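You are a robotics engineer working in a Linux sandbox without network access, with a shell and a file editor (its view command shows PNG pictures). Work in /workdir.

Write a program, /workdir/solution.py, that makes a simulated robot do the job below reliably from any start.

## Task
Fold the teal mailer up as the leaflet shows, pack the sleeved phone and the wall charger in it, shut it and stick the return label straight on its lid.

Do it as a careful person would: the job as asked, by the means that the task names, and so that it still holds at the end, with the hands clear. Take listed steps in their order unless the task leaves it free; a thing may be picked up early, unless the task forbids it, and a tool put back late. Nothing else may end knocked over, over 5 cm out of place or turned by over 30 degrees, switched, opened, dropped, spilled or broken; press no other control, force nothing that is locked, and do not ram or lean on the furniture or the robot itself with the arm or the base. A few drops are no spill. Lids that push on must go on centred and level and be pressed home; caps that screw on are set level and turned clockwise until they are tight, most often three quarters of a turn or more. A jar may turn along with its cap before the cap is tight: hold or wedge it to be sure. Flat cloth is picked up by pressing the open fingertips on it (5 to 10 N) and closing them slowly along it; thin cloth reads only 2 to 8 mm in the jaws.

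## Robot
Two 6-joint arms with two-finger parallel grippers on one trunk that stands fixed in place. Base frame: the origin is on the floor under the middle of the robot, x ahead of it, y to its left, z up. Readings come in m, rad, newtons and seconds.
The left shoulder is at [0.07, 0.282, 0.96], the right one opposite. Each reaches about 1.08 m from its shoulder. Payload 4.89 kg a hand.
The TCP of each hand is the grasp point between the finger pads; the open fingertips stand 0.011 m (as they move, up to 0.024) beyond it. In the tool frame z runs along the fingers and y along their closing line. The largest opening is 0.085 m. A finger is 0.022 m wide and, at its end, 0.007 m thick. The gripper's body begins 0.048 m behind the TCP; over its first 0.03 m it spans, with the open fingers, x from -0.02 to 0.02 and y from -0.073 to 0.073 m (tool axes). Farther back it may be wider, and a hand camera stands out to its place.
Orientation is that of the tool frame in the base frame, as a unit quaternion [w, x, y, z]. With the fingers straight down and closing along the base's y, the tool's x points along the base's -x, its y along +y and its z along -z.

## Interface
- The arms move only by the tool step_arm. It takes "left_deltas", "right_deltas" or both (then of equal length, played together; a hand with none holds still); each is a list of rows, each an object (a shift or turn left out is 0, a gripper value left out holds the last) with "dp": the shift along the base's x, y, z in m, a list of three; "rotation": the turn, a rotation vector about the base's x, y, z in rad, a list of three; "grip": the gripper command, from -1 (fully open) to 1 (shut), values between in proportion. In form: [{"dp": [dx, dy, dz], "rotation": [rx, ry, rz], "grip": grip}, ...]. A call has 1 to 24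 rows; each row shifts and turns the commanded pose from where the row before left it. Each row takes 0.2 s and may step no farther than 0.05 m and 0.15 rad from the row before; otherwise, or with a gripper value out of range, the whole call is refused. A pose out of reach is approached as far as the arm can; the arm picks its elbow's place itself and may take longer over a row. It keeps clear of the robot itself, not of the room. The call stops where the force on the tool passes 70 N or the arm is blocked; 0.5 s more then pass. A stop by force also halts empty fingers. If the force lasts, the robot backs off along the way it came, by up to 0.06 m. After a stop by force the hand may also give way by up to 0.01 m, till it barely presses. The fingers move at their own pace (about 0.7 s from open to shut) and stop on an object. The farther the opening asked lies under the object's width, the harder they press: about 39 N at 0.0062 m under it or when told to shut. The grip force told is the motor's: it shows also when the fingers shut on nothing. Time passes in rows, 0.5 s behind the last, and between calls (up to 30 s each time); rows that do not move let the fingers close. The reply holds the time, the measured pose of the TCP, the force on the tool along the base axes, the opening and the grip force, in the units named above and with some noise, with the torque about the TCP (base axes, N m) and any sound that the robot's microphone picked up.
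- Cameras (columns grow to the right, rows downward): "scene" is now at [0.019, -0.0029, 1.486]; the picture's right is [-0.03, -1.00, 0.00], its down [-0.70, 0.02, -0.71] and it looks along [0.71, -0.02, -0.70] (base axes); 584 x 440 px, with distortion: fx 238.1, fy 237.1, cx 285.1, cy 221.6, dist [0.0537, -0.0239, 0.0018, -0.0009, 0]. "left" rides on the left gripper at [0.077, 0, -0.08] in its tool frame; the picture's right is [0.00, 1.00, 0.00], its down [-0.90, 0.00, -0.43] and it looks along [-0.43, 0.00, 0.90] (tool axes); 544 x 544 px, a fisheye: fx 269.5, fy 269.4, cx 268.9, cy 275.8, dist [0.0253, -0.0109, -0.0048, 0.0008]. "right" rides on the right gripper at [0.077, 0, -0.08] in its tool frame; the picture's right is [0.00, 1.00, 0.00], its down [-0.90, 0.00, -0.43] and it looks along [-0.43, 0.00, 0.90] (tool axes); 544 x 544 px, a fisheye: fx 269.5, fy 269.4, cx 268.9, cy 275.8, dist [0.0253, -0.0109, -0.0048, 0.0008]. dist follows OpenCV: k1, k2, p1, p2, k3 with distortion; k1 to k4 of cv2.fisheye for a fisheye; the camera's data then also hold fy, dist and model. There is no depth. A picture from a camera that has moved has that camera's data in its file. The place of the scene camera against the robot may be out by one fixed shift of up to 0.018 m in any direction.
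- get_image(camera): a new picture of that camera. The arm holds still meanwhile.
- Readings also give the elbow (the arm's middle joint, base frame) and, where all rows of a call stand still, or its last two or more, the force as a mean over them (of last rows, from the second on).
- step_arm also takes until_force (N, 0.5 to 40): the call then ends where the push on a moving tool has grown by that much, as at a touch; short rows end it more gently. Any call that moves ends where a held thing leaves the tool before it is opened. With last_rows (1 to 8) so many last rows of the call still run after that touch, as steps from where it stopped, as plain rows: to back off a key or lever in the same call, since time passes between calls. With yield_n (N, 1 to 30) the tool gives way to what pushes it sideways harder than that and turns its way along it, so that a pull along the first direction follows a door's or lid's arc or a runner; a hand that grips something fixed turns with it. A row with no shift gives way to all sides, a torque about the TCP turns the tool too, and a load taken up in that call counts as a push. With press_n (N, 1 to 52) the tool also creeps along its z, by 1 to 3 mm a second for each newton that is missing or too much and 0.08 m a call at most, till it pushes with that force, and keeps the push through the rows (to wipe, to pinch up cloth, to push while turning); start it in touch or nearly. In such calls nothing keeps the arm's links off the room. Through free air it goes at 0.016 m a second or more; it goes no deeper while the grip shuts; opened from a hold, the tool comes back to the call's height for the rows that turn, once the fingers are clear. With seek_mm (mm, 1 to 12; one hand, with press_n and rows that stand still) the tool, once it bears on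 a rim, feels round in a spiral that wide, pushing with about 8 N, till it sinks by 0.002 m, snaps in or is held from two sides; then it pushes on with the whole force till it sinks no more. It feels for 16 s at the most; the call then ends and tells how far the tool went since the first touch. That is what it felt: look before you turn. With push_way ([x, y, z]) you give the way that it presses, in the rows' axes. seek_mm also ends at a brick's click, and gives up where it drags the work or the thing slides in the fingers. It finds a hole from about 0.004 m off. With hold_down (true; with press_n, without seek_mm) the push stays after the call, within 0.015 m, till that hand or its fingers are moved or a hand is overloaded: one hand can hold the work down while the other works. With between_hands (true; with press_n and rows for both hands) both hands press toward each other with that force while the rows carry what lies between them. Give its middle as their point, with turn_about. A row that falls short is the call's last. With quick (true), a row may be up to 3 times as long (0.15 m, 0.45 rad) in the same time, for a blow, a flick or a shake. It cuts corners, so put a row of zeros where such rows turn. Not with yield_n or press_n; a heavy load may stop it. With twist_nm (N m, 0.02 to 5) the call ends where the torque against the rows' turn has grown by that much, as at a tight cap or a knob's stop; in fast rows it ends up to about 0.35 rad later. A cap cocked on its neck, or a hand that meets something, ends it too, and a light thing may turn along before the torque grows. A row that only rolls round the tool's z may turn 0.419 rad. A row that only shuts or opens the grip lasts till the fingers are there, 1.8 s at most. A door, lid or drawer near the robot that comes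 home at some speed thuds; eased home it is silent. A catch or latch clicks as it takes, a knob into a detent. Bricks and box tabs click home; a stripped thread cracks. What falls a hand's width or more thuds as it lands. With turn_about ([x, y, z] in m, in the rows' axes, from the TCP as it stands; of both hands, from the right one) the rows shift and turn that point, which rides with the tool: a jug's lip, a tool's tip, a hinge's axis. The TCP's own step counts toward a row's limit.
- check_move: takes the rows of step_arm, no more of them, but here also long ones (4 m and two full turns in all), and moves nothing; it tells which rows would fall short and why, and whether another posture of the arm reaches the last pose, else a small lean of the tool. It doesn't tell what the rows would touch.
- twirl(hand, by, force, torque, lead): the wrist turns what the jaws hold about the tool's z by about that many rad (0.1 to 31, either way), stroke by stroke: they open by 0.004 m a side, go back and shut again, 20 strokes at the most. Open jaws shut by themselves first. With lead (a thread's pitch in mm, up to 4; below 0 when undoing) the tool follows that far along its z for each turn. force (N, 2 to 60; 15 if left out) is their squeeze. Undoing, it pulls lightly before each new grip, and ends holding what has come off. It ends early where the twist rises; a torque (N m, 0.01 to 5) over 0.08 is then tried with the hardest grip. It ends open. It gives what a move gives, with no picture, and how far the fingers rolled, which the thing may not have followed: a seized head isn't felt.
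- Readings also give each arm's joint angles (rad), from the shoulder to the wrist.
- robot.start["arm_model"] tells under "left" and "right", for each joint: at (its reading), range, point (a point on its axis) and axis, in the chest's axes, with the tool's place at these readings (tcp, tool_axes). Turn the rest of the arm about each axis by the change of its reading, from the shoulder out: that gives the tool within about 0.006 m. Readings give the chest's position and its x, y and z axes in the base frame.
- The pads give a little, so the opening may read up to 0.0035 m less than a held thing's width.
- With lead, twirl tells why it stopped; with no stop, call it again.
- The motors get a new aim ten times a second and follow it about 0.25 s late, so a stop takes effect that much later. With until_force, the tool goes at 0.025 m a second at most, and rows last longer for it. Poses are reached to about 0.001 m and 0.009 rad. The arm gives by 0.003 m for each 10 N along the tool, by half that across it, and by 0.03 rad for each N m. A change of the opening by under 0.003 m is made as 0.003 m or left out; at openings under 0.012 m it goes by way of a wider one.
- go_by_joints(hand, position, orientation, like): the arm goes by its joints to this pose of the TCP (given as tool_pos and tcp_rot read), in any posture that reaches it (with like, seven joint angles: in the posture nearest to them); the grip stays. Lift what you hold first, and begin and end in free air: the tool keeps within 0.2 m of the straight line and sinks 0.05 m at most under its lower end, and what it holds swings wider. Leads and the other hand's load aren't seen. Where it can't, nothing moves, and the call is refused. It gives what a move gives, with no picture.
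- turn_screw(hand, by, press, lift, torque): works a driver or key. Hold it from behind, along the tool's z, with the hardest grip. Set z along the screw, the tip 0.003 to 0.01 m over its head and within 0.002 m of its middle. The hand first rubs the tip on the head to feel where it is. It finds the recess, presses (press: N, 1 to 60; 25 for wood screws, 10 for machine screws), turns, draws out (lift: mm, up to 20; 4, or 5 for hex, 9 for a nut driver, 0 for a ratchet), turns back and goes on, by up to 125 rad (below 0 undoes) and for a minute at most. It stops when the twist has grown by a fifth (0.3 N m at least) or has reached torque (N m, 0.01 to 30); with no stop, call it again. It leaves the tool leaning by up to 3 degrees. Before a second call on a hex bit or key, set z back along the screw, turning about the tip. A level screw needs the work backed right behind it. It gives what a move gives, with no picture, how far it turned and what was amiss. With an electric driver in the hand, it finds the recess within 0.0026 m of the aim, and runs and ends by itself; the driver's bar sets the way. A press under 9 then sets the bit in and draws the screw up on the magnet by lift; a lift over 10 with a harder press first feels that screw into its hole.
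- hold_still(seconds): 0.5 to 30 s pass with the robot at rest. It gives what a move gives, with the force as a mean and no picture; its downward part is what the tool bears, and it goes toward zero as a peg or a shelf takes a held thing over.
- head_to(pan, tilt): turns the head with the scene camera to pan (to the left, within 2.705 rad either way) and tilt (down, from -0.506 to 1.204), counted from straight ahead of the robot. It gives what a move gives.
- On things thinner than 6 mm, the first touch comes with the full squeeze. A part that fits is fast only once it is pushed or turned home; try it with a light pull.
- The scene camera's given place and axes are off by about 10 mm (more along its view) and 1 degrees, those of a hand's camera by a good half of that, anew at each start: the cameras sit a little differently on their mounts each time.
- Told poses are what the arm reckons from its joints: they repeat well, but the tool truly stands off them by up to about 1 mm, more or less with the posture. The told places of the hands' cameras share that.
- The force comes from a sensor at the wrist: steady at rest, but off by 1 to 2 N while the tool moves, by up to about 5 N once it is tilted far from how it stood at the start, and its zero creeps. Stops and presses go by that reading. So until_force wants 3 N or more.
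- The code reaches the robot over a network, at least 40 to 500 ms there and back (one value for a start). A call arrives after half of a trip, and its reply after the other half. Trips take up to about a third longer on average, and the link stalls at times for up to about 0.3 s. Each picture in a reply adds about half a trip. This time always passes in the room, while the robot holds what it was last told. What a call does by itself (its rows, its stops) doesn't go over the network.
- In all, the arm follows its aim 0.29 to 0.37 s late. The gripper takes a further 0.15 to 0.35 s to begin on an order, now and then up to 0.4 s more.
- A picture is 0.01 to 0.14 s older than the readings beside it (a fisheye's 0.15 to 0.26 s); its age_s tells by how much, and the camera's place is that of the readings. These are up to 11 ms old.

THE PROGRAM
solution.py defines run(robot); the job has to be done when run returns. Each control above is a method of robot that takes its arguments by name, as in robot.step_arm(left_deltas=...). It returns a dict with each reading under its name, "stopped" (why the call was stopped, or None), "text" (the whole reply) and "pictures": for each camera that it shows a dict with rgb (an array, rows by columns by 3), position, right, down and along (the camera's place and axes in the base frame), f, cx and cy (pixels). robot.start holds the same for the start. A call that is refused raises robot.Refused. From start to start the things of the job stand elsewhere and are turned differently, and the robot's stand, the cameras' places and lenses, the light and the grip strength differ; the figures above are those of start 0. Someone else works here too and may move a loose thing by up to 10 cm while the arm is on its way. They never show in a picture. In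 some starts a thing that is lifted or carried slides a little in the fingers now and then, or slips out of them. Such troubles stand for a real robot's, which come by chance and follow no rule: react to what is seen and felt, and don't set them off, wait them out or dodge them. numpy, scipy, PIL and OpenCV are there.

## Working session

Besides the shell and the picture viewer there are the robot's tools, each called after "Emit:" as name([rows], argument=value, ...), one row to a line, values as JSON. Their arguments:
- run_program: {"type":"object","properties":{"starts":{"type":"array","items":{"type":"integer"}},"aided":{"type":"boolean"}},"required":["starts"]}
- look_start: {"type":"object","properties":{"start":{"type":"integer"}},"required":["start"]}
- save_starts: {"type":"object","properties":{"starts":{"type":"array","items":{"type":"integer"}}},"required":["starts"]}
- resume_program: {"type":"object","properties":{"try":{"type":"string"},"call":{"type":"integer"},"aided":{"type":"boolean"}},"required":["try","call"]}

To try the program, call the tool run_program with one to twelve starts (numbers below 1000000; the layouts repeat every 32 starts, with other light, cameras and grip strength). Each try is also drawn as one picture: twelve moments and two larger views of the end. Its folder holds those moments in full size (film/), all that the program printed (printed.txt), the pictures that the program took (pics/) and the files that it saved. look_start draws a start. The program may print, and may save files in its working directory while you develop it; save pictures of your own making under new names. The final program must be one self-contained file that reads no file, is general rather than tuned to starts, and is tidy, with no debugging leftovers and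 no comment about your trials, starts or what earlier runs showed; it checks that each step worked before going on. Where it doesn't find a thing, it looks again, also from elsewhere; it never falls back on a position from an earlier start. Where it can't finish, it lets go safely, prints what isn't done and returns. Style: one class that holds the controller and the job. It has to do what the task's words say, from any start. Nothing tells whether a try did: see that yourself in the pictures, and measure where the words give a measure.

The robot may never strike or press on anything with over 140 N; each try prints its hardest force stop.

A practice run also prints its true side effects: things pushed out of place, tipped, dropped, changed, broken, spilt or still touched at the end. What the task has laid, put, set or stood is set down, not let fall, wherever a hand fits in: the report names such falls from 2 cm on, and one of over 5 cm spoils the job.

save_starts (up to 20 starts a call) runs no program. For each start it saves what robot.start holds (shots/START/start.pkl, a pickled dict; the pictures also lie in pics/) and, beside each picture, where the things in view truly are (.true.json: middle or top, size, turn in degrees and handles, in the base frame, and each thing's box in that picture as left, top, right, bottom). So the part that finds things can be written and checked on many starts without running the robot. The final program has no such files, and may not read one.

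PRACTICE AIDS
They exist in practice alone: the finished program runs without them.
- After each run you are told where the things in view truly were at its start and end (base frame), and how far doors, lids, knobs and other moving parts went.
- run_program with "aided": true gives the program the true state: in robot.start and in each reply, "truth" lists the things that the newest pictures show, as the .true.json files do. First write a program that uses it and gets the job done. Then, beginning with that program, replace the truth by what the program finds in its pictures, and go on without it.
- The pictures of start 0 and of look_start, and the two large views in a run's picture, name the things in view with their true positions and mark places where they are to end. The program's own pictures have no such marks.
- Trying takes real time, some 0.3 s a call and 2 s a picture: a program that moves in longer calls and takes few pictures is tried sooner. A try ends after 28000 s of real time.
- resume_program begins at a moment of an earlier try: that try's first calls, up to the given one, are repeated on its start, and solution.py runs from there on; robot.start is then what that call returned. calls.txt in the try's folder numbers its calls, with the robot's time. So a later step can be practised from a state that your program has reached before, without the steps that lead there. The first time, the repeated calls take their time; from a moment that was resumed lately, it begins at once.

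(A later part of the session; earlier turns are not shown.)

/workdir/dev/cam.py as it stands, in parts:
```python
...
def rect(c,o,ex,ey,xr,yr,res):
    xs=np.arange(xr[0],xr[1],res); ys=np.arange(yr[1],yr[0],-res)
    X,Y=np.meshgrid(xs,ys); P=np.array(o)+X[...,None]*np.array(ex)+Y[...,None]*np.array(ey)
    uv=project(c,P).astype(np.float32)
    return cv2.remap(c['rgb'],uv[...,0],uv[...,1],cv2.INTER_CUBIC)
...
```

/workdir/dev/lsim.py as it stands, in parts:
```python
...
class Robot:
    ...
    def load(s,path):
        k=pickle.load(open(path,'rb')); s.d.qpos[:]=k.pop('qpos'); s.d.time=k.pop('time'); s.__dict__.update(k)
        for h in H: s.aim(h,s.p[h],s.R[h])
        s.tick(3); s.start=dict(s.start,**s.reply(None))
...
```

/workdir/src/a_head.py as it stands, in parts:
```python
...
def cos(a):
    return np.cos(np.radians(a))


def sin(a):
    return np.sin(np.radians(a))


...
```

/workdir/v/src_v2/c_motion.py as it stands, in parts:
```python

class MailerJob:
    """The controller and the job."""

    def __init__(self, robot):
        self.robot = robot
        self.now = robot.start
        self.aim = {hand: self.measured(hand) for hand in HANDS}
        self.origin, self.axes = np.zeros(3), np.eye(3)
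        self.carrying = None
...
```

```bash
cd /workdir; sed -n '86,99p' runs/043_start12/log.txt | cut -c1-200; cat > dev/ds.py <<'E'
import pickle,glob,cv2,numpy as np
STARTS=(1,2,4,7,11,12,15,20)
def shots(s,run='043'):
    out=[]
    for f in sorted(glob.glob('/workdir/runs/%s_start%d/shot*.pkl'%(run,s))):
        d=pickle.load(open(f,'rb'))
        for p in d['pictures'].values(): p['rgb']=cv2.imdecode(p['png'],1)
        out.append(d)
    return out
E
python3 - <<'E'
import sys; sys.path.insert(0,'dev')
from ds import *
np.set_printoptions(precision=1,suppress=True,linewidth=200)
for s in STARTS:
    print('==',s); last={}
    for i,d in enumerate(shots(s)):
        o=''
        for n in('teal mailer','sleeved phone','wall charger','return label','steel label block'):
            t=d['truth'].get(n)
            if not t: continue
            v=np.array([*np.array(t['centre'])*1000,t['yaw']])
            if n in last and np.abs(v-last[n]).max()>0.7 and (n=='teal mailer' or i<26): o+=' %s%s'%(n.split()[1][:3],v-last[n])
            last[n]=v
        if o: print(i,d['tag'],'|',d['last'],o)
E
```

```text
356.7 #157 down:  box(0 0 y0 t0) phone(3 -2 25 y0 t17) l(-38 -1 36)F(-1 0 -1)w59 r(131 -37 250)F(0 -0 0)w0
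358.4 #158 let go:  box(0 0 y0 t0) phone(0 -2 11 y0 t0) l(-39 -1 37)F(-0 0 -0)w64 r(132 -37 250)F(1 0 0)w0
362.7 #159 packed:  box(0 0 y0 t0) l(-132 14 252)F(1 1 1)w0 r(132 -37 250)F(1 0 -0)w0
362.7 #162 box: rFE=90 box(0 0 y0 t0) l(-132 14 252)F(1 1 1)w0 r(132 -37 250)F(1 0 -0)w0
366.2 #165 things: rBE=90 box(0 0 y0 t0) l(-311 108 292)F(-0 1 -0)w0 r(132 -37 250)F(1 -0 0)w0
grip charger lean 0 [36.  29.7  0.9]
371.3 #168 at charger:  box(0 0 y0 t0) l(-256 170 8)F(-1 0 -0)w58 r(132 -37 250)F(1 -0 0)w0
373.0 #169 gripped:  box(0 0 y0 t0) l(-256 170 4)F(-1 0 0)w36 r(132 -37 250)F(1 -0 0)w0
   >> heard: thud
374.9 #170 lifted:  box(0 0 y0 t0) charg(-249 172 37 y50 t31) l(-256 170 115)F(-0 0 -1)w31 r(132 -37 250)F(1 -0 0)w0
   >> stopped in row 1 (left hand): the held thing left the tool; the commanded pose is now the measured one
379.6 #174 over the floor: lW=99 Lid=-42 box(11 -5 y-2 t0) phone(10 -5 11 y-2 t0) charg(-199 208 18 y91 t90) l(0 -1 31)F(-0 0 -0)w26 r(131 -37 250)F(1 -0 0)w0
380.9 #175 down:  box(11 -5 y-2 t0) l(0 -1 21)F(-0 0 -0)w26 r(132 -37 250)F(1 -0 0)w0
382.3 #176 let go:  box(11 -5 y-2 t0) l(0 -1 22)F(-0 0 -0)w41 r(132 -37 250)F(0 -0 0)w0
== 1
4 blank | slid  mai[-94.   4.   1. -31.]
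5 blank | slid  mai[-10.  11.   0.  -6.]
6 box | back wall  mai[-4.  0.  0.  0.]
7 box | front wall  mai[ 2.  0. -1. -1.]
8 box | ears  mai[-1.  0.  0.  0.]
9 box | ears  mai[ 1. -1.  0.  0.]
14 box | locked  mai[1. 0. 0. 0.]
16 box | flap  mai[-2.  0.  0. -1.]
17 box | drawn in  mai[51. -3.  0.  1.]
20 held phone | lifted  pho[ -93. -273.  109.  -80.]
21 box | packed  pho[  25.    2. -106.    0.]
24 held charger | lifted  cha[-210. -352.  110.  -87.]
25 box | packed  cha[ 25.   0. -90.   0.]
26 box | lid free  mai[2. 1. 0. 3.]
30 held label | peeled  mai[ -3. -49.   0. -20.]
== 2
4 blank | slid  mai[-63.  17.   1.   5.]
5 blank | slid  mai[-7.  1.  0.  2.]
6 box | back wall  mai[-4.  0.  0.  0.]
7 box | front wall  mai[ 2.  0. -1. -1.]
8 box | ears  mai[-1.  0.  0.  0.]
9 box | ears  mai[1. 0. 0. 0.]
10 box | raised  mai[ 0. -1.  0.  0.]
12 box | locked  mai[0. 1. 1. 0.]
13 box | raised  mai[ 1.  0. -1.  0.]
15 box | wing  mai[ 0. -1.  0.  0.]
16 box | flap  mai[-1.  0.  0. -1.]
17 box | drawn in  mai[53. 17.  0.  1.]
20 held phone | lifted  pho[-297. -319.  106.  263.] lab[ 0.  0. -1.  0.]
21 box | packed  pho[  25.    1. -103.   -1.]
23 hover charger | things  mai[-4. -3.  0. -2.] pho[-3. -3.  0. -1.]
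24 held charger | lifted  mai[-19. -10.   0.   3.] pho[-20. -10.   0.   3.] cha[-243. -124.  110.  -18.]
25 box | packed  cha[ 26.   0. -90.   0.]
26 box | lid free  mai[ 6. -1.  0.  3.]
30 held label | peeled  mai[ -1. -34.   0. -16.]
== 4
4 blank | slid  mai[-136.  -91.    1.  -67.]
5 blank | slid  mai[-62.  71.   0. -49.]
6 blank | slid  mai[ 3. 22.  0. -9.]
7 box | back wall  mai[-5.  0.  0. -1.]
8 box | front wall  mai[ 2.  0. -1. -1.]
9 box | ears  mai[ 0. -1.  0.  0.]
10 box | ears  mai[1. 0. 0. 0.]
11 box | raised  mai[0. 1. 0. 0.]
13 box | locked  mai[ 0. -1.  0.  0.]
14 box | raised  mai[1. 0. 0. 0.]
16 box | wing  mai[ 0. -1.  0.  0.]
17 box | flap  mai[-1.  0.  0. -1.]
18 box | drawn in  mai[52. -4.  0.  0.]
21 held phone | lifted  pho[-120. -363.  109. -114.]
22 box | packed  pho[  25.    2. -106.    0.]
25 held charger | lifted  cha[-250. -238.  110.   26.]
27 box | lid free  mai[1. 0. 0. 1.]
28 box | let go  mai[ 0.  0.  0. -1.]
31 held label | peeled  mai[  0. -40.   0. -17.]
32 box | done  mai[-1.  0.  0.  1.]
== 7
4 blank | slid  mai[-111.  -30.    1.   -1.]
5 blank | slid  mai[-12.  -4.   0.   4.]
6 blank | slid  mai[ 0. -3.  0.  2.]
7 box | back wall  mai[-3.  0.  0.  0.]
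8 box | front wall  mai[ 2.  0. -1. -1.]
10 box | ears  mai[1. 0. 0. 0.]
12 box | upright  mai[ 0. -1.  0.  0.]
13 box | locked  mai[-2.  1.  0.  0.]
14 box | raised  mai[1. 0. 0. 0.]
15 box | locked  mai[1. 0. 0. 0.]
16 box | wing  mai[ 0. -1.  0.  0.]
17 box | flap  mai[-1.  0.  0.  0.]
18 box | drawn in  mai[51. -2.  0.  0.]
21 held phone | lifted  pho[ -81. -371.  108.  -17.]
22 box | packed  pho[  25.    2. -105.    0.]
25 held charger | lifted  cha[-319. -397.  111.  328.]
27 box | lid free  mai[1. 0. 0. 2.]
31 held label | peeled  mai[ -2. -44.   0. -21.]
== 11
4 blank | slid  mai[ -58. -111.    1.  -51.]
5 blank | slid  mai[-101.   45.    0.  -68.]
6 blank | slid  mai[  4.  31.   0. -12.]
7 blank | slid  mai[ 1.  5.  0. -2.]
8 box | back wall  mai[-3.  1.  0.  0.]
9 box | front wall  mai[ 3. -1. -1. -1.]
11 box | ears  mai[ 0. -1.  0.  0.]
12 box | raised  mai[1. 0. 0. 0.]
14 box | locked  mai[-1.  0.  0.  0.]
16 box | locked  mai[1. 0. 0. 0.]
17 box | wing  mai[-1.  0.  0.  0.]
18 box | flap  mai[ 0. -1.  0. -1.]
19 box | drawn in  mai[53. 50.  0.  3.]
22 held phone | lifted  pho[ -69. -256.  108.  198.]
23 box | packed  pho[  25.    2. -105.    1.]
29 box | let go  mai[1. 0. 0. 0.]
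32 held label | peeled  mai[  4. -35.   0. -17.]
33 box | done  mai[0. 1. 0. 0.]
== 12
4 blank | slid  mai[-124.   13.    1.   10.]
5 blank | slid  mai[-13.  -1.   0.   6.]
6 box | back wall  mai[-3.  0.  0.  0.]
7 box | front wall  mai[ 2.  0. -1. -1.]
9 box | ears  mai[1. 0. 0. 0.]
14 box | locked  mai[1. 0. 0. 0.]
16 box | flap  mai[-1. -1.  0. -1.]
17 box | drawn in  mai[49. -2.  0.  1.]
20 held phone | lifted  pho[ -84. -317.  106. -162.]
21 box | packed  pho[  25.    2. -103.    0.]
24 held charger | lifted  cha[ 36. -58.   7.  39.] lab[ 0.  0. -1.  0.]
25 box | packed  mai[ -5. -11.   0.  -2.] pho[ -3. -10.   0.  -2.]
26 box | lid free  mai[-37.  24.   1.  15.]
27 box | let go  mai[-1. -1. -1.  0.]
30 held label | peeled  mai[-11.  -5.   0.   1.]
== 15
4 blank | slid  mai[-21.  -4.   1. -32.]
5 blank | slid  mai[-32.   1.   0. -35.]
6 blank | slid  mai[-57.  25.   0. -45.]
7 blank | slid  mai[-33.  35.   0. -34.]
8 blank | slid  mai[ 1. 14.  0. -6.]
9 box | back wall  mai[-4.  0.  0. -1.]
10 box | front wall  mai[ 2. -1. -1.  0.]
12 box | ears  mai[1. 0. 0. 0.]
17 box | locked  mai[1. 0. 0. 0.]
19 box | flap  mai[ 0.  0.  0. -1.]
20 box | drawn in  mai[55. 83.  0.  5.]
23 held phone | lifted  pho[ -32. -239.  108.   -6.]
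24 box | packed  pho[  26.    3. -105.    0.]
29 box | lid free  mai[-44.  22.   1.  -6.]
30 box | let go  mai[ 1.  0. -1. -1.]
33 held label | peeled  mai[-58. -53. -13. -43.]
34 box | done  mai[   4.  -57. -727.  311.]
== 20
4 blank | slid  mai[-68.  77.   1.   8.]
5 blank | slid  mai[-7. -2.  0. -1.]
6 box | back wall  mai[-4.  1.  0.  0.]
7 box | front wall  mai[ 2.  0. -1. -1.]
8 box | ears  mai[ 0. -1.  0.  0.] pho[-43.   9.   0.  -3.]
9 box | ears  mai[1. 0. 0. 0.]
12 box | locked  mai[-1.  0.  0.  0.]
13 box | raised  mai[1. 0. 0. 0.]
16 box | flap  mai[1. 0. 0. 0.]
17 box | drawn in  mai[53. 35.  0.  2.]
20 held phone | lifted  pho[ -51. -221.  109.  -56.]
21 box | packed  pho[  24.    4. -106.    0.]
24 held charger | lifted  cha[-268. -303.  106.    1.] lab[ 0.  0. -1.  0.]
25 box | packed  cha[ 25.   0. -86.   0.]
30 held label | peeled  mai[-200.  -83. -649.  -69.]
31 box | done  mai[  4.   8.  -2. 322.]
```

```bash
cd /workdir; python3 - <<'E'
import sys; sys.path.insert(0,'dev')
from ds import *
S=shots(12)
for i,d in enumerate(S): print(i,d['tag'],d['last'],list(d['pictures']))
def m(items,out,cols=4,sz=480):
    ims=[cv2.resize(S[i]['pictures'][c]['rgb'],(sz,sz)) for i,c in items]
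    while len(ims)%cols: ims.append(ims[0]*0)
    cv2.imwrite(out,np.vstack([np.hstack(ims[k:k+cols]) for k in range(0,len(ims),cols)])[...,::-1])
m([(0,'left'),(1,'left'),(2,'left'),(3,'left'),(0,'right'),(1,'right'),(2,'right'),(5,'right'),(6,'right'),(7,'left'),(9,'right'),(9,'left')],'v/a.png')
t=S[8]['truth']; 
S2=shots(20); t=S2[7]['truth']; print({n:(np.round(t[n]['centre'],3),t[n]['yaw']) for n in('teal mailer','sleeved phone','wall charger','return label')})
E
tail -5 runs/043_start12/printed.txt
```

```text
0 survey  ['left', 'right']
1 survey view ['left', 'right']
2 survey view ['left', 'right']
3 things view ['left', 'scene']
4 blank slid ['left', 'right']
5 blank slid ['left', 'right']
6 box back wall ['left', 'right', 'scene']
7 box front wall ['left', 'right', 'scene']
8 box ears ['left', 'right', 'scene']
9 box ears ['left', 'right', 'scene']
10 box raised ['left', 'right', 'scene']
11 box upright ['left', 'right', 'scene']
12 box locked ['left', 'right', 'scene']
13 box raised ['left', 'right', 'scene']
14 box locked ['left', 'right', 'scene']
15 box wing ['left', 'right', 'scene']
16 box flap ['left', 'right', 'scene']
17 box drawn in ['left', 'right', 'scene']
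18 things box ['left', 'scene']
19 hover phone things ['left']
20 held phone lifted ['left', 'right']
21 box packed ['left', 'right', 'scene']
22 things box ['left', 'scene']
23 hover charger things ['left']
24 held charger lifted ['left', 'right']
25 box packed ['left', 'right', 'scene']
26 box lid free ['left', 'right', 'scene']
27 box let go ['left', 'right', 'scene']
28 things box ['left', 'scene']
29 hover label things ['left']
30 held label peeled ['left', 'right']
31 box done ['left', 'right', 'scene']
{'teal mailer': (array([ 0.692, -0.175,  0.741]), -92.0), 'sleeved phone': (array([0.815, 0.067, 0.748]), -31.0), 'wall charger': (array([0.989, 0.163, 0.751]), -1.0), 'return label': (array([0.971, 0.078, 0.793]), -99.0)}
```

View /workdir/v/a.png

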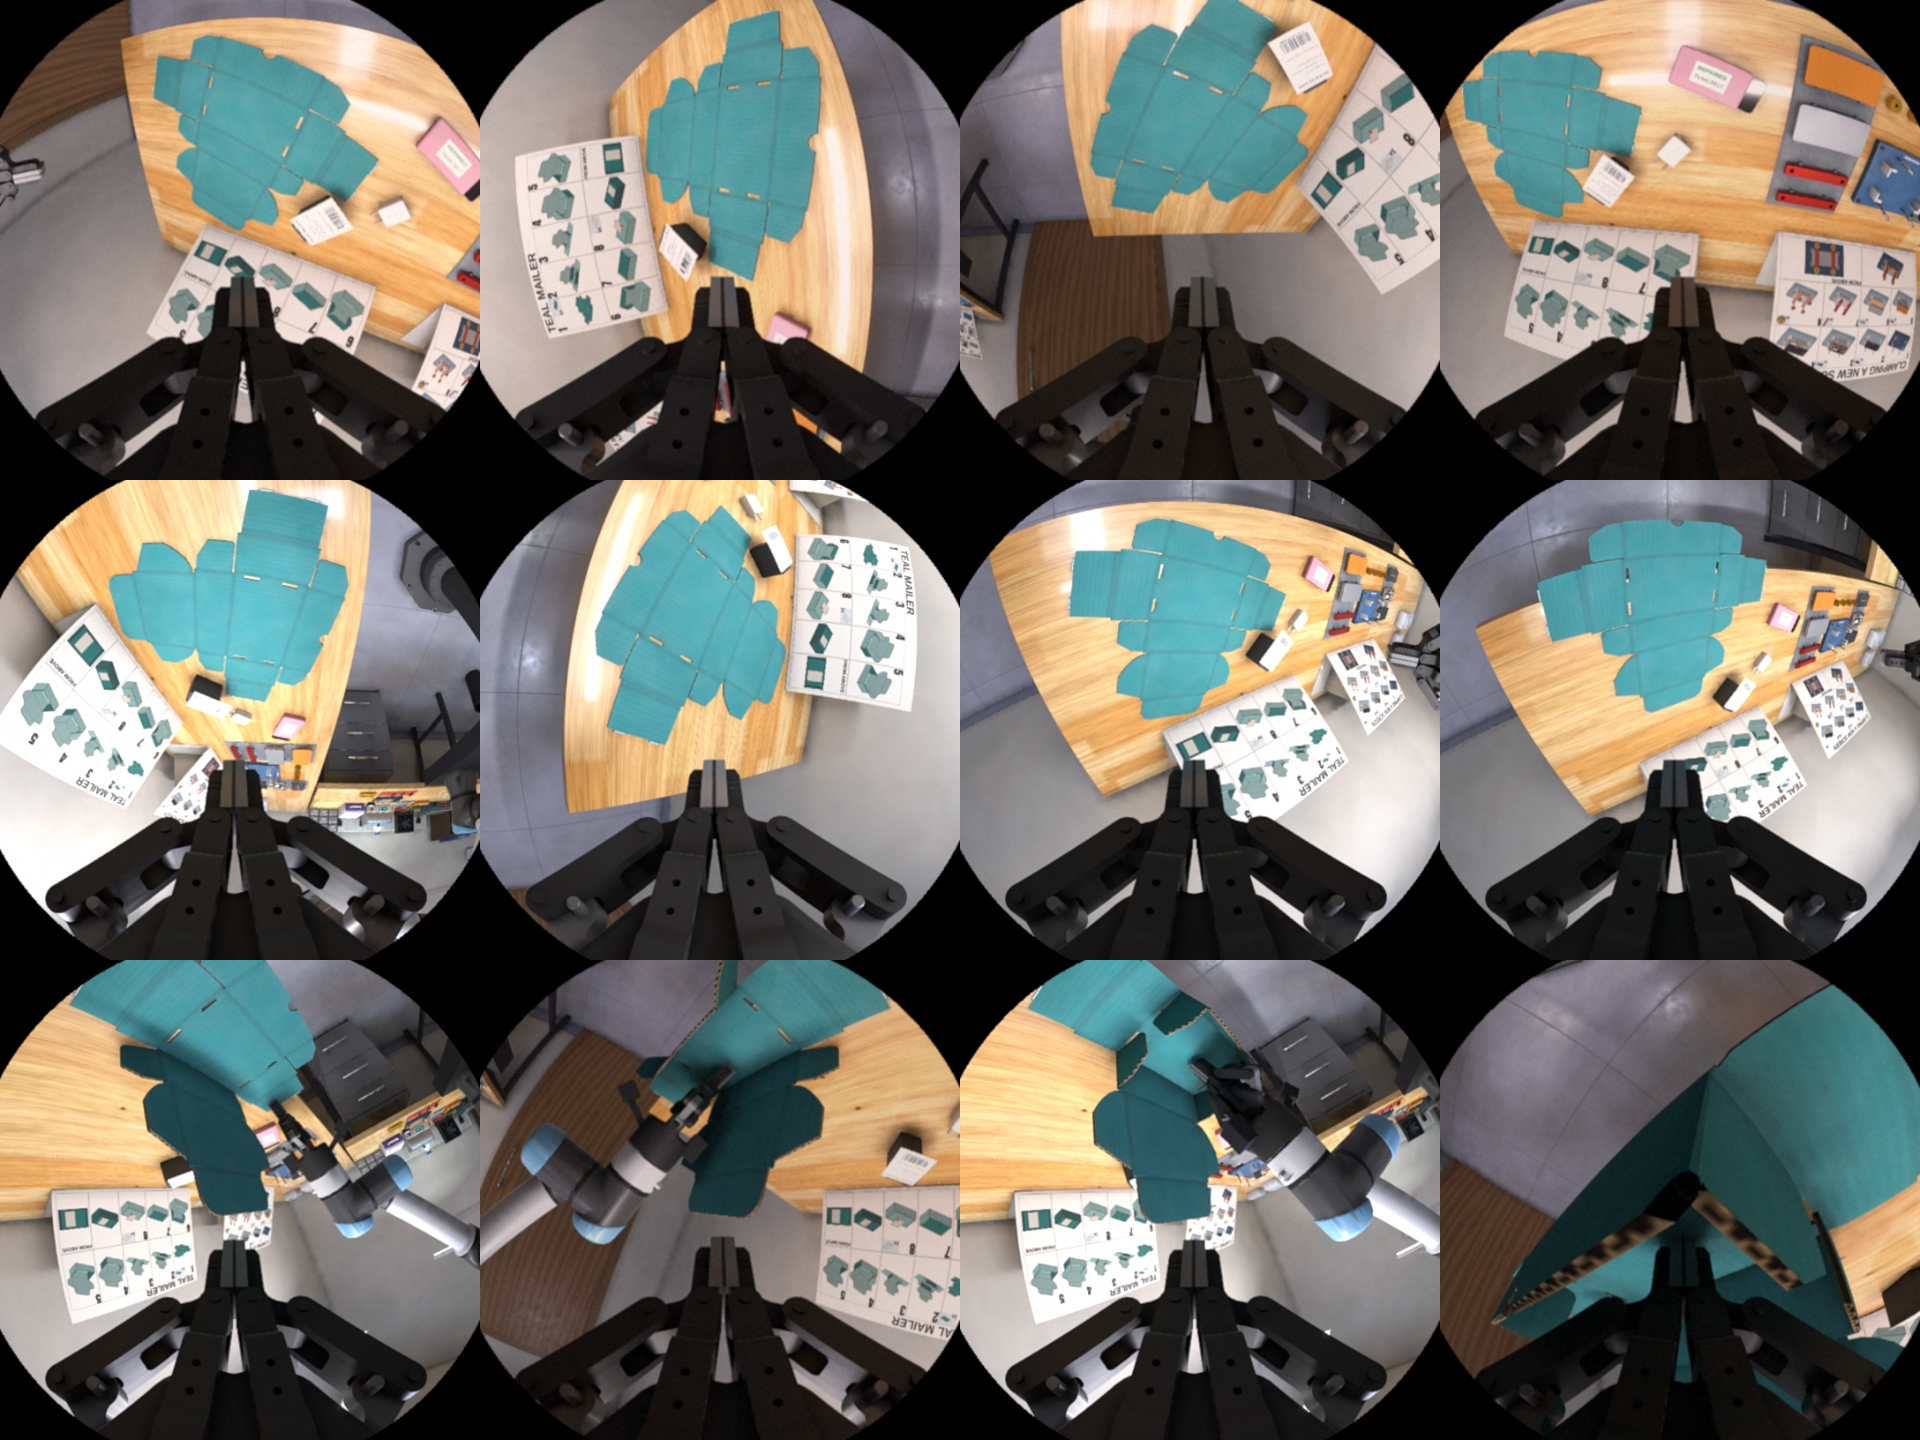

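```bash
cd /workdir; python3 - <<'E'
import sys; sys.path.insert(0,'dev')
from ds import *
rows=[]
for s in (1,2,7,15,20):
    S=shots(s); r=[]
    for tag,c in(('hover phone','left'),('held phone','left'),('hover charger','left'),('held charger','left'),('hover label','left')):
        d=[x for x in S if x['tag']==tag][0]
        r.append(d['pictures'][c]['rgb'][20:400,82:462])
    rows.append(np.hstack(r))
cv2.imwrite('v/a.png',np.vstack(rows)[...,::-1])
E
```

```text
(no output)
```

View /workdir/v/a.png

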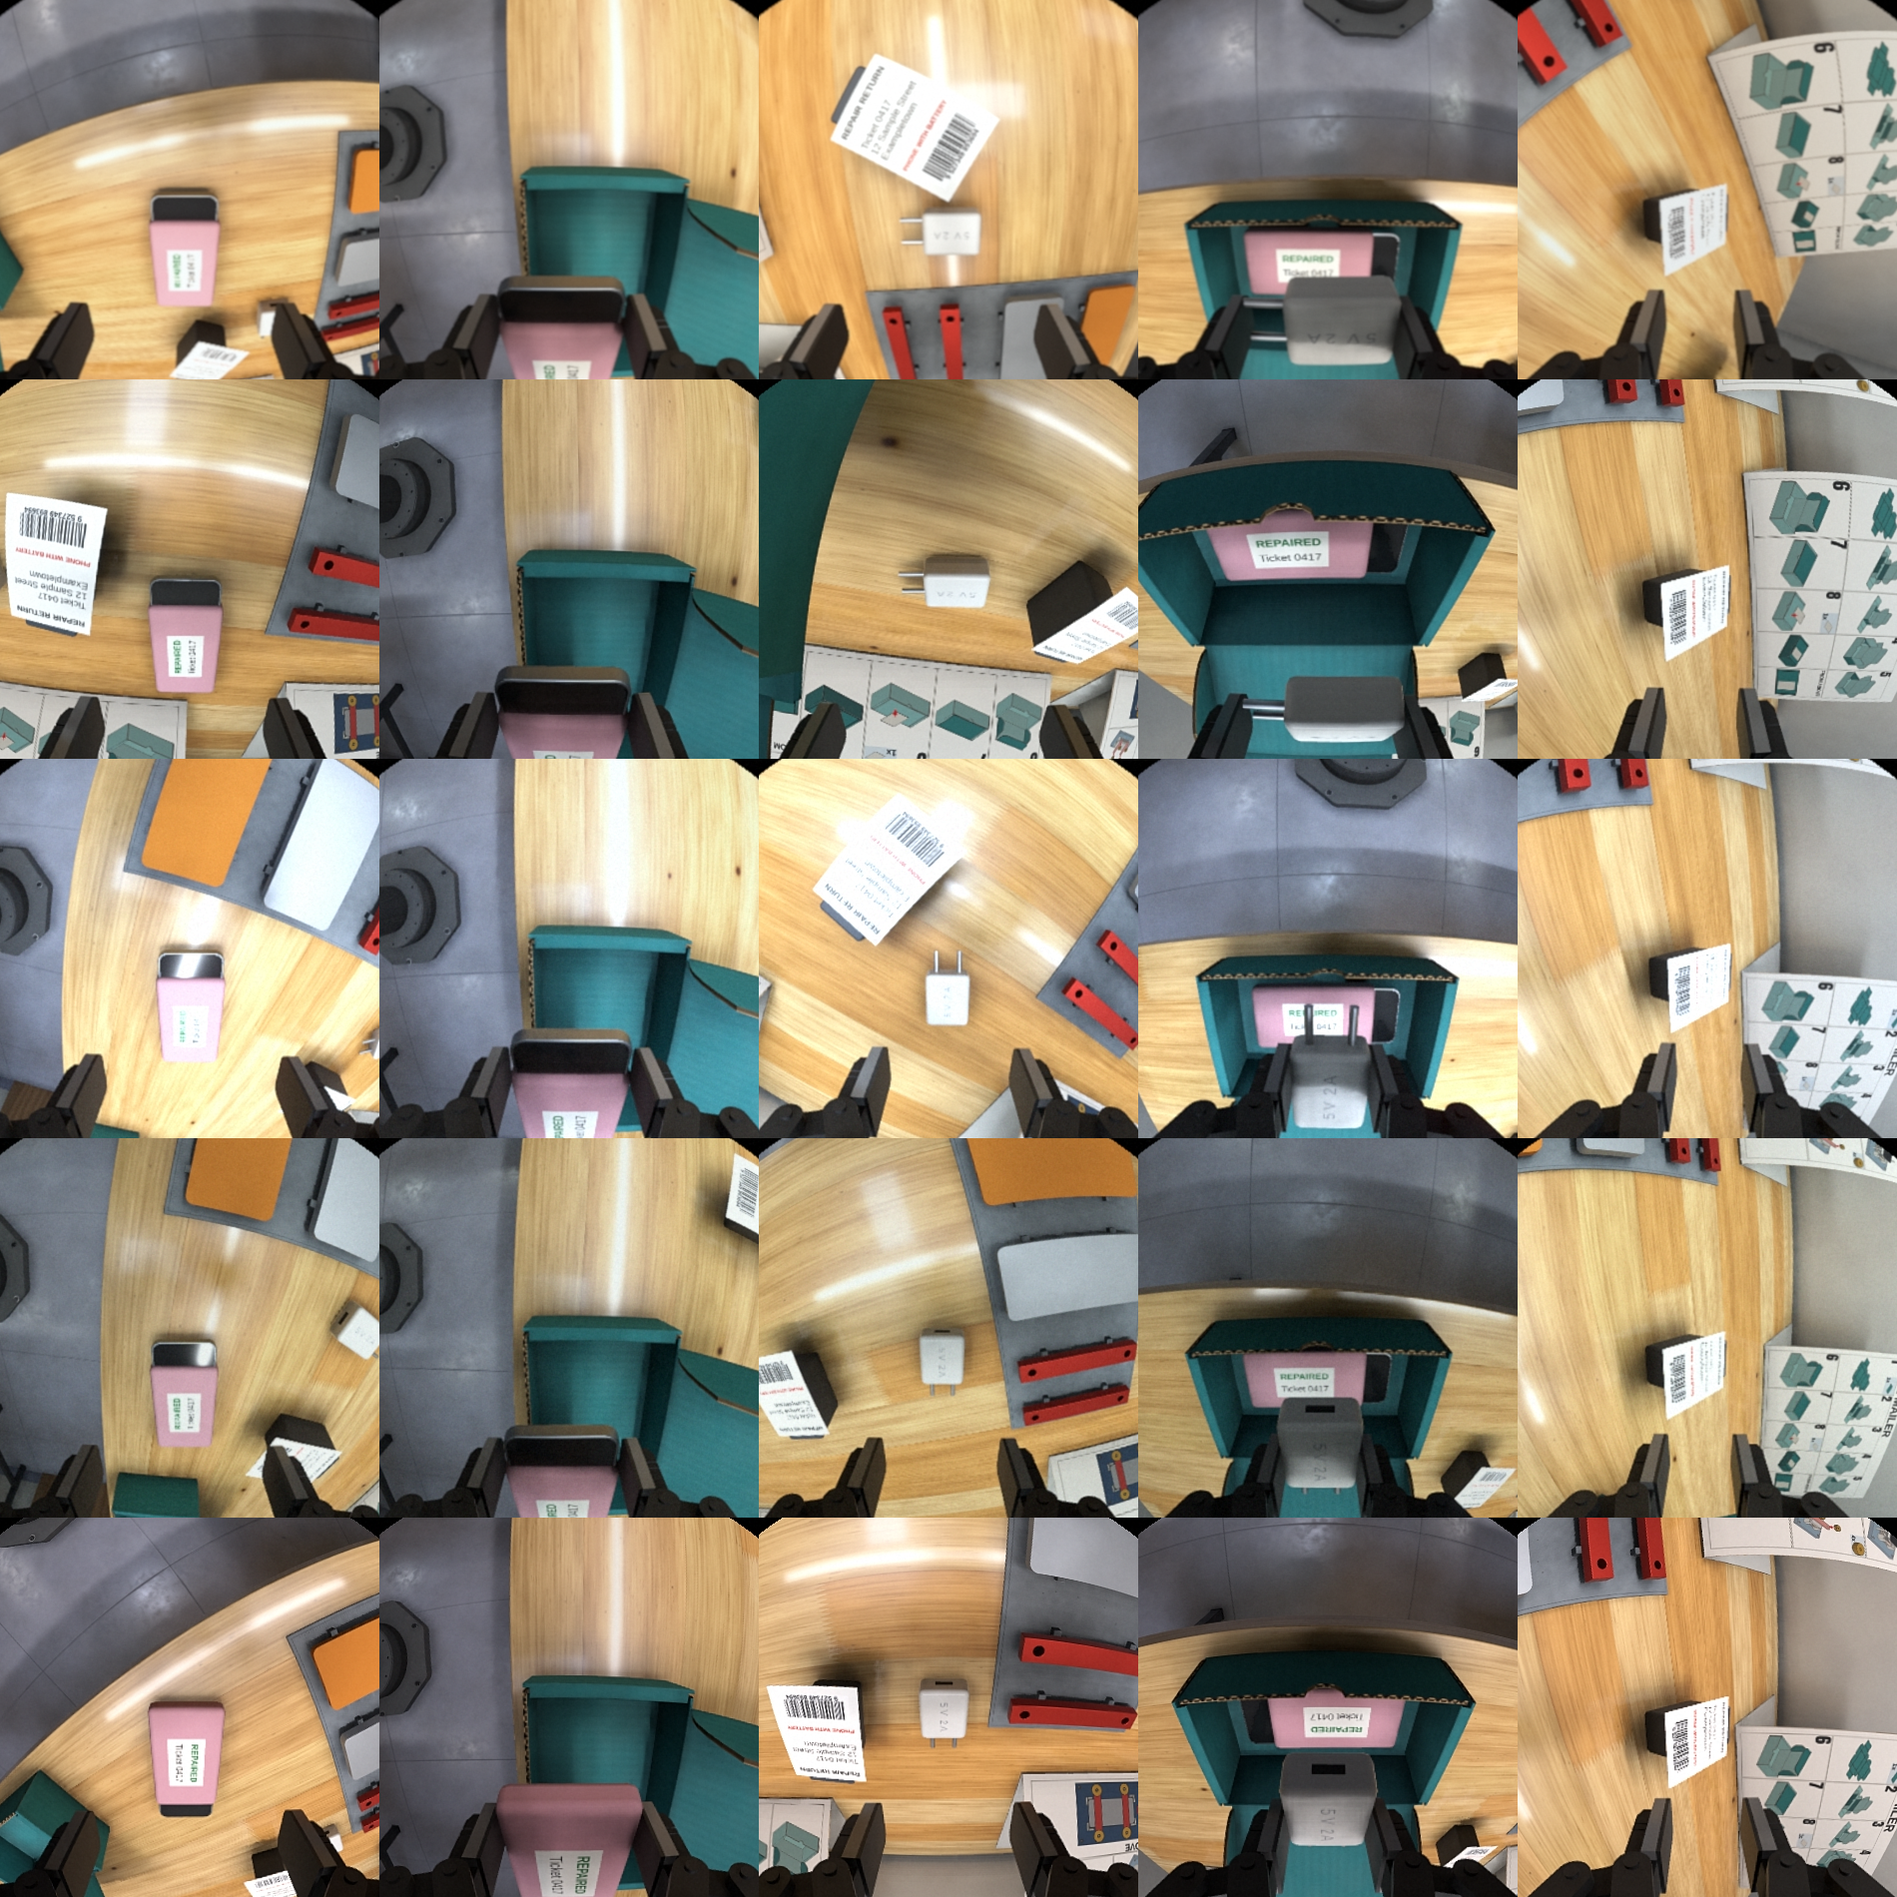

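```bash
cd /workdir
python3 - <<'E'
import sys; sys.path.insert(0,'dev')
from ds import *
SHORT={'front wall':'F','back wall':'B','lid':'Lid','tuck flap':'Tk'}
for s_,S_ in (('left','l'),('right','r')):
    for a_,b_ in (('front ear','FE'),('back ear','BE'),('outer wall','O'),('wall top','T'),('inner wall','I'),('lid wing','W')): SHORT[s_+' '+a_]=S_+b_
A={}
for s in STARTS:
    S=shots(s); B=[S[0]]+[d for d in S if d['tag']=='box']
    for k,d in enumerate(B[:13]): A.setdefault((k,d['last']),[]).append([d['truth']['teal mailer '+n]['now'] for n in SHORT]+[d['truth']['teal mailer']['tilt']])
print(' '*16+' '.join('%9s'%v for v in SHORT.values()))
for k,v in A.items():
    v=np.array(v); print('%-14s'%(k[1]),' '.join('%4.0f:%-4.0f'%(a,b) for a,b in zip(v.min(0),v.max(0))))
t=S[0]['truth']
for n in('teal mailer','sleeved phone','wall charger','return label','steel label block'): print({k:v for k,v in t[n].items() if k!='box'})
print({k:(v if np.ndim(v)<2 else '') for k,v in S[0]['pictures']['left'].items() if k not in('png',)})
E
python3 - <<'E'
import sys; sys.path.insert(0,'/workdir/dev')
from ds import *
from cam import *
ims=[]
for s in (1,2,15,20):
    S=shots(s)
    for tag,n,h in(('hover phone','sleeved phone',.757),('hover charger','wall charger',.762),('hover label','return label',.7925)):
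        d=[x for x in S if x['tag']==tag][0]; t=d['truth'][n]; c=d['pictures']['left']
        for k in('position','right','down','along','dist'): c[k]=np.array(c[k],float)
        a=np.radians(t['yaw']); ex=[np.cos(a),np.sin(a),0]; ey=[-np.sin(a),np.cos(a),0]
        im=rect(c,[*t['centre'][:2],h],ex,ey,(-.08,.08),(-.055,.055),.00025)[:440,:640]
        for x in range(0,640,40): im[::4,x]=(0,0,255)
        for y in range(20,440,40): im[y,::4]=(0,0,255)
        ims.append(im)
cv2.imwrite('/workdir/v/a.png',np.vstack([np.hstack(ims[k:k+3]) for k in range(0,12,3)])[...,::-1])
E
```

```text
Traceback (most recent call last):
  File "<stdin>", line 9, in <module>
KeyError: 'teal mailer back wall'
```

View /workdir/v/a.png

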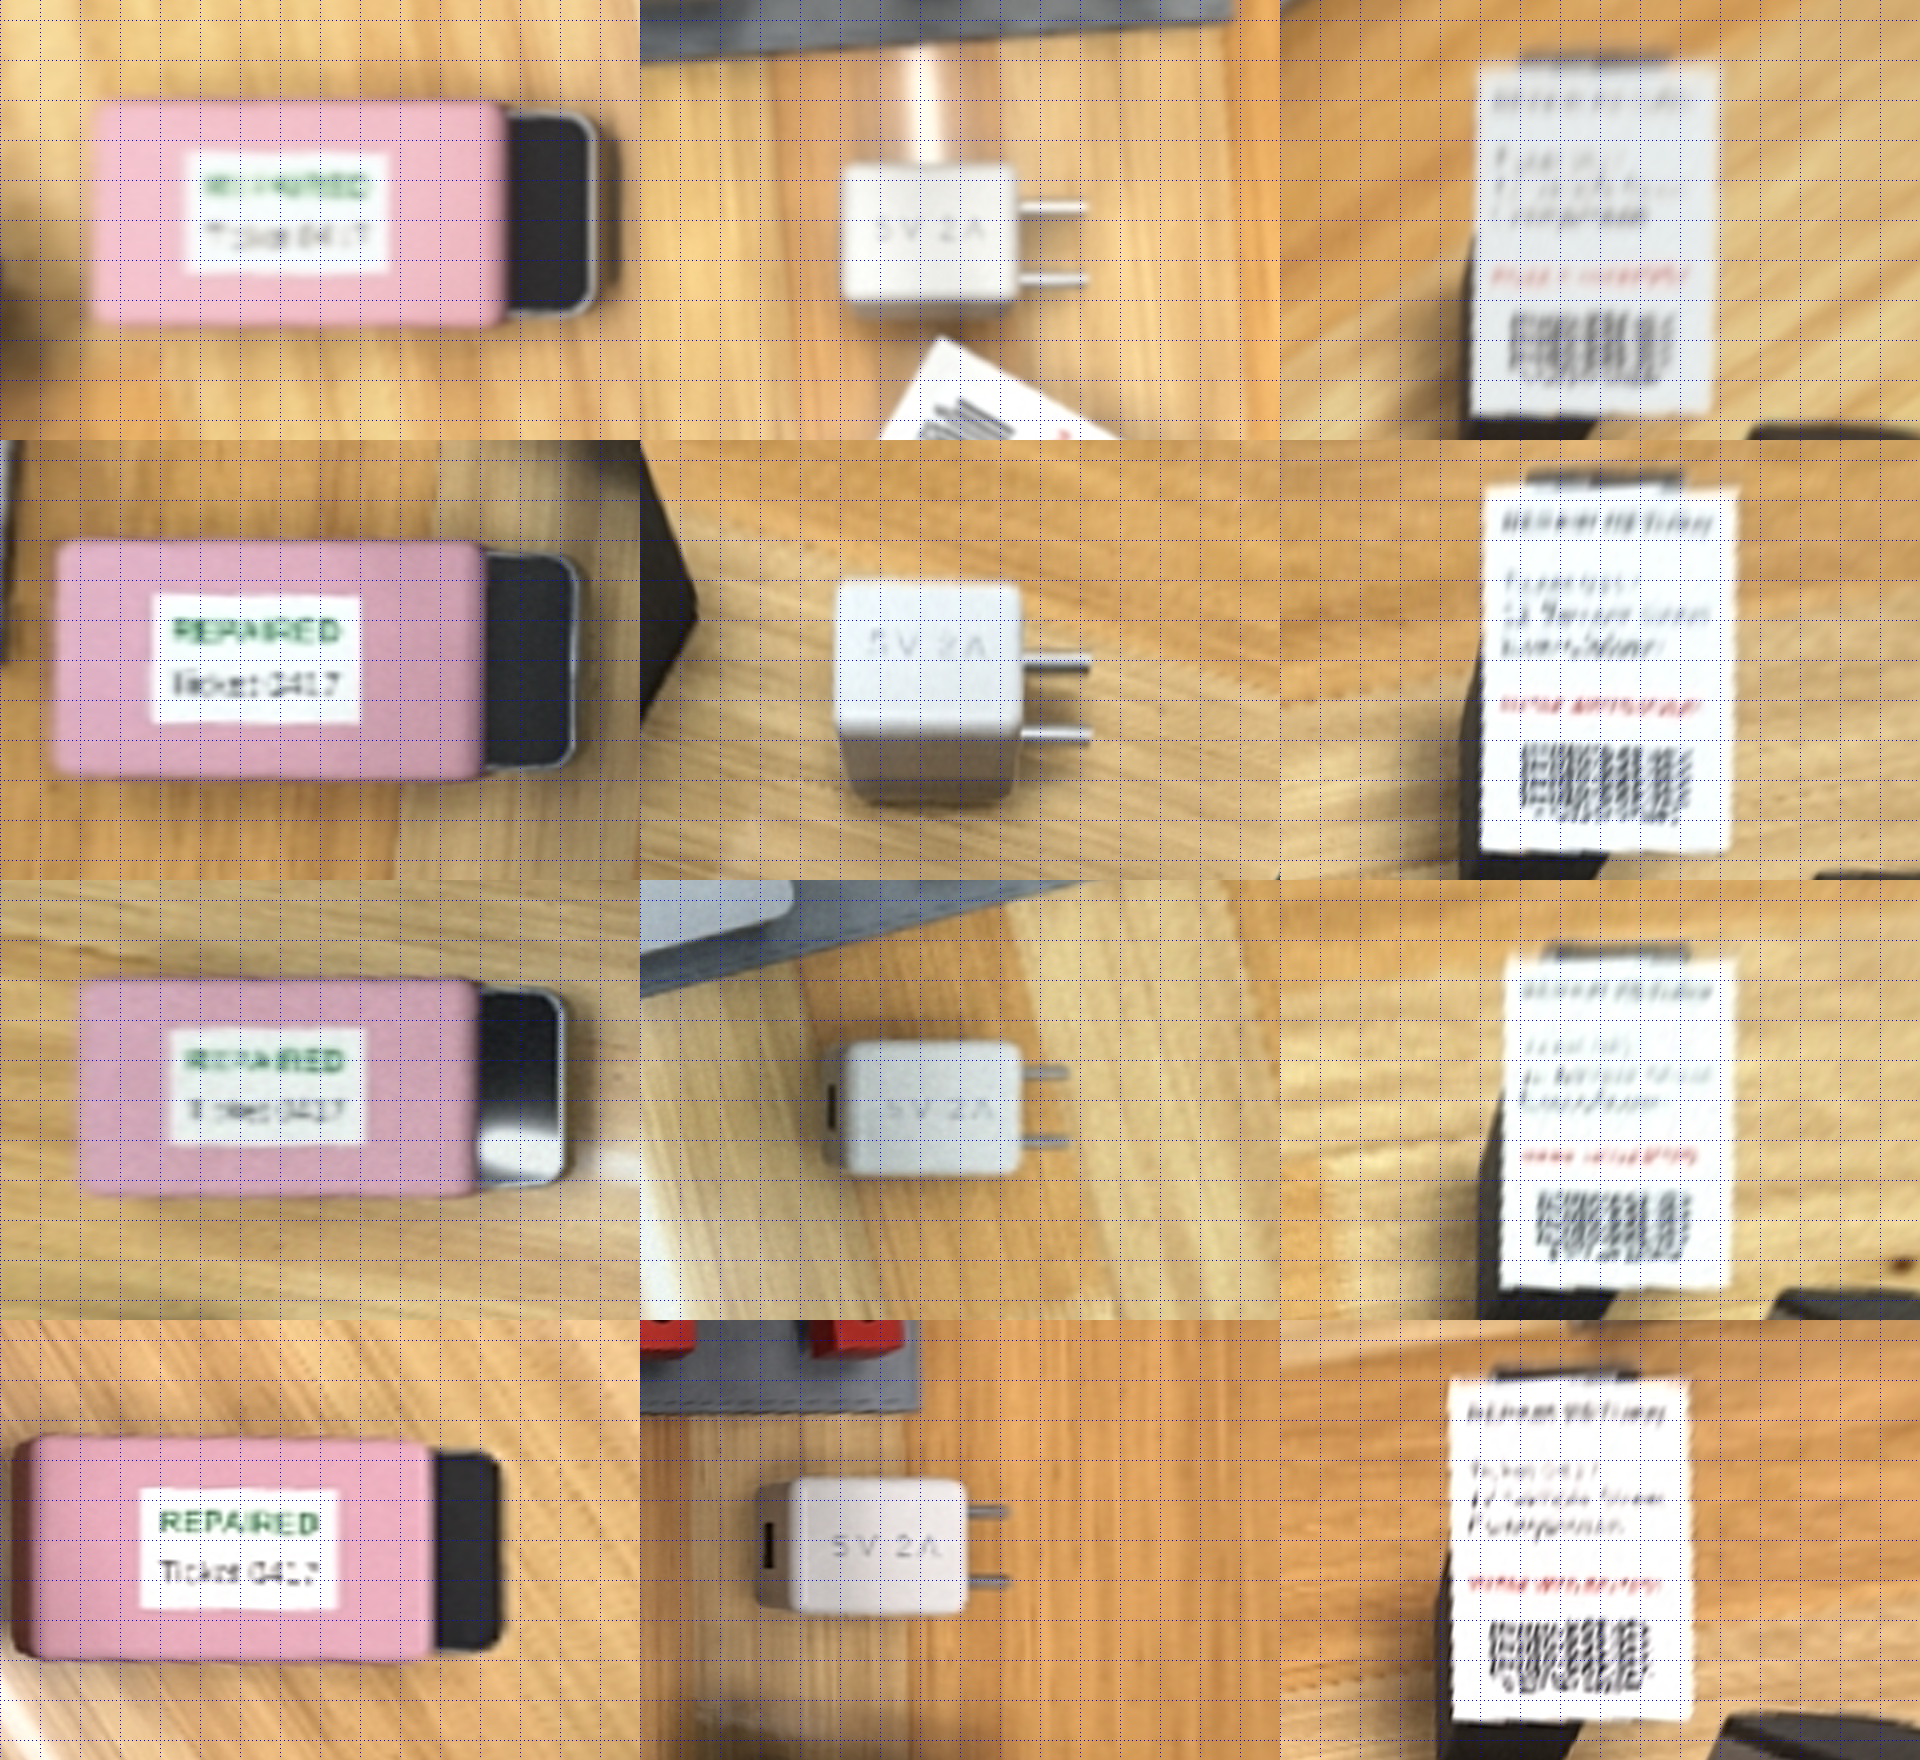

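```bash
cd /workdir; python3 - <<'E'
import sys; sys.path.insert(0,'dev')
from ds import *
SHORT={'front wall':'F','back wall':'B','lid':'Lid','tuck flap':'Tk'}
for s_,S_ in (('left','l'),('right','r')):
    for a_,b_ in (('front ear','FE'),('back ear','BE'),('outer wall','O'),('wall top','T'),('inner wall','I'),('lid wing','W')): SHORT[s_+' '+a_]=S_+b_
A={}
for s in STARTS:
    S=shots(s); B=[S[3]]+[d for d in S if d['tag']=='box']
    for k,d in enumerate(B[:13]): A.setdefault((k,d['last']),[]).append([d['truth'].get('teal mailer '+n,{'now':np.nan})['now'] for n in SHORT]+[d['truth']['teal mailer']['tilt']])
print(' '*14+' '.join('%9s'%v for v in SHORT.values()))
for k,v in A.items():
    v=np.array(v); print('%-14s'%(k[1]),' '.join('%4.0f:%-4.0f'%(a,b) for a,b in zip(np.nanmin(v,0),np.nanmax(v,0))))
t=S[3]['truth']
for n in('teal mailer','sleeved phone','wall charger','return label','steel label block'): print({k:v for k,v in t.get(n,{}).items() if k!='box'})
print({k:(v if np.ndim(v)<2 else '') for k,v in S[0]['pictures']['left'].items() if k not in('png',)})
E
```

```text
                      F         B       Lid        Tk       lFE       lBE        lO        lT        lI        lW       rFE       rBE        rO        rT        rI        rW
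view             -0:-0     -0:-0     -0:-0     -0:-0     -0:-0      0:0      -0:-0      0:0       0:0       0:0      -0:-0      0:0      -0:-0      0:0       0:0       0:0       0:0   
back wall        -1:-0     83:84      1:1      -0:0       0:0     -23:-18    -0:-0     -0:-0      0:0       0:0       0:0     -23:-18     0:0       0:0      -0:-0      9:11      0:0   
front wall       87:89     82:83      1:1      -0:0     -40:-37   -23:-18     0:0      -0:-0      0:0       0:0     -40:-37   -23:-18     0:0       0:0      -0:-0      9:11      0:0   
ears             79:81     74:76      1:1      -0:0      88:91     85:88      0:0      -0:-0      0:0       0:0     -40:-37   -23:-18     0:0       0:0      -0:-0      9:11      0:0   
ears             78:81     73:77      1:1      -0:0      88:91     85:88      0:0      -0:-0      0:0       0:0      90:92     85:88      0:0       0:0      -0:-0      9:11      0:0   
raised           78:81     74:78      1:1      -0:0      88:91     85:88      0:0      -0:-0      0:0       0:0      90:92     85:88     50:50     33:36     22:25      9:11      0:0   
upright          88:90     83:85      1:1      -0:0      88:91     85:88      0:0      -0:-0      0:0       0:0      90:92     85:88     49:50     33:36     22:25      3:7       0:0   
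locked           88:90     87:88      1:1      -0:0      88:91     85:88      0:0      -0:-0      0:0       0:0      89:89     89:89     90:90     89:95     85:90      6:7       0:0   
raised           88:90     88:88      1:1      -0:0      88:91     85:88     49:50     96:99      1:1       0:0      89:89     89:89     90:90     89:94     85:90      6:7       0:0   
locked           89:90     89:89      1:1      -0:0      89:89     86:90     90:90     92:94     86:87      0:0      89:89     89:89     90:90     89:94     85:90      6:7       0:0   
wing             89:90     89:89    -44:-42    -0:0      89:89     88:90     90:90     92:94     86:87     97:99     89:89     89:89     90:90     89:94     85:90      6:7       0:0   
flap             89:90     90:90    -44:-42    -0:37     89:90     88:90     90:90     92:94     86:87     97:99     89:90     89:90     90:90     89:94     85:90      6:7       0:0   
drawn in         90:90     90:90    -45:-43    -0:37     89:90     88:90     90:90     92:94     86:87     97:98     89:90     89:90     90:90     89:94     85:90     95:96      0:0   
{'name': 'teal mailer', 'centre': [0.769, -0.251, 0.741], 'size': [0.176, 0.105, 0.003], 'yaw': -98.0, 'tilt': 0, 'foot_top_z': [0.74, 0.743]}
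{'name': 'sleeved phone', 'centre': [0.815, 0.067, 0.748], 'size': [0.126, 0.059, 0.017], 'yaw': -31.0, 'tilt': 0, 'foot_top_z': [0.74, 0.757]}
{'name': 'wall charger', 'centre': [0.989, 0.163, 0.751], 'size': [0.064, 0.036, 0.022], 'yaw': -1.0, 'tilt': 0, 'foot_top_z': [0.74, 0.762]}
{'name': 'return label', 'centre': [0.971, 0.078, 0.793], 'size': [0.06, 0.085, 0.0], 'yaw': -99.0, 'tilt': 0, 'foot_top_z': [0.792, 0.793]}
{'name': 'steel label block', 'centre': [0.987, 0.075, 0.766], 'size': [0.04, 0.066, 0.052], 'yaw': -99.0, 'tilt': 0, 'foot_top_z': [0.74, 0.792]}
{'position': array([0.6593, 0.0027, 1.0897]), 'right': array([-0.0032,  0.875 , -0.4841]), 'down': array([0.6835, 0.3553, 0.6376]), 'along': array([ 0.7299, -0.3289, -0.5993]), 'f': 269.5, 'cx': 268.9, 'cy': 275.8, 'fy': 269.4, 'dist': array([ 0.0253, -0.0109, -0.0048,  0.0008]), 'model': 'fisheye', 'age_s': 0.185, 'rgb': ''}
```

```bash
cd /workdir; cp -r src v/src_v3; python3 - <<'E'
s=open('src/b_card.py').read()
i=s.index('class MailerJob:')
open('src/c_motion.py','r+').write(s[i:]+open('src/c_motion.py').read()) if False else None
m=open('src/c_motion.py').read()
print(m[:200]); print('----'); print(s[-300:])
E
```

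```text
Traceback (most recent call last):
  File "<stdin>", line 2, in <module>
ValueError: substring not found
```

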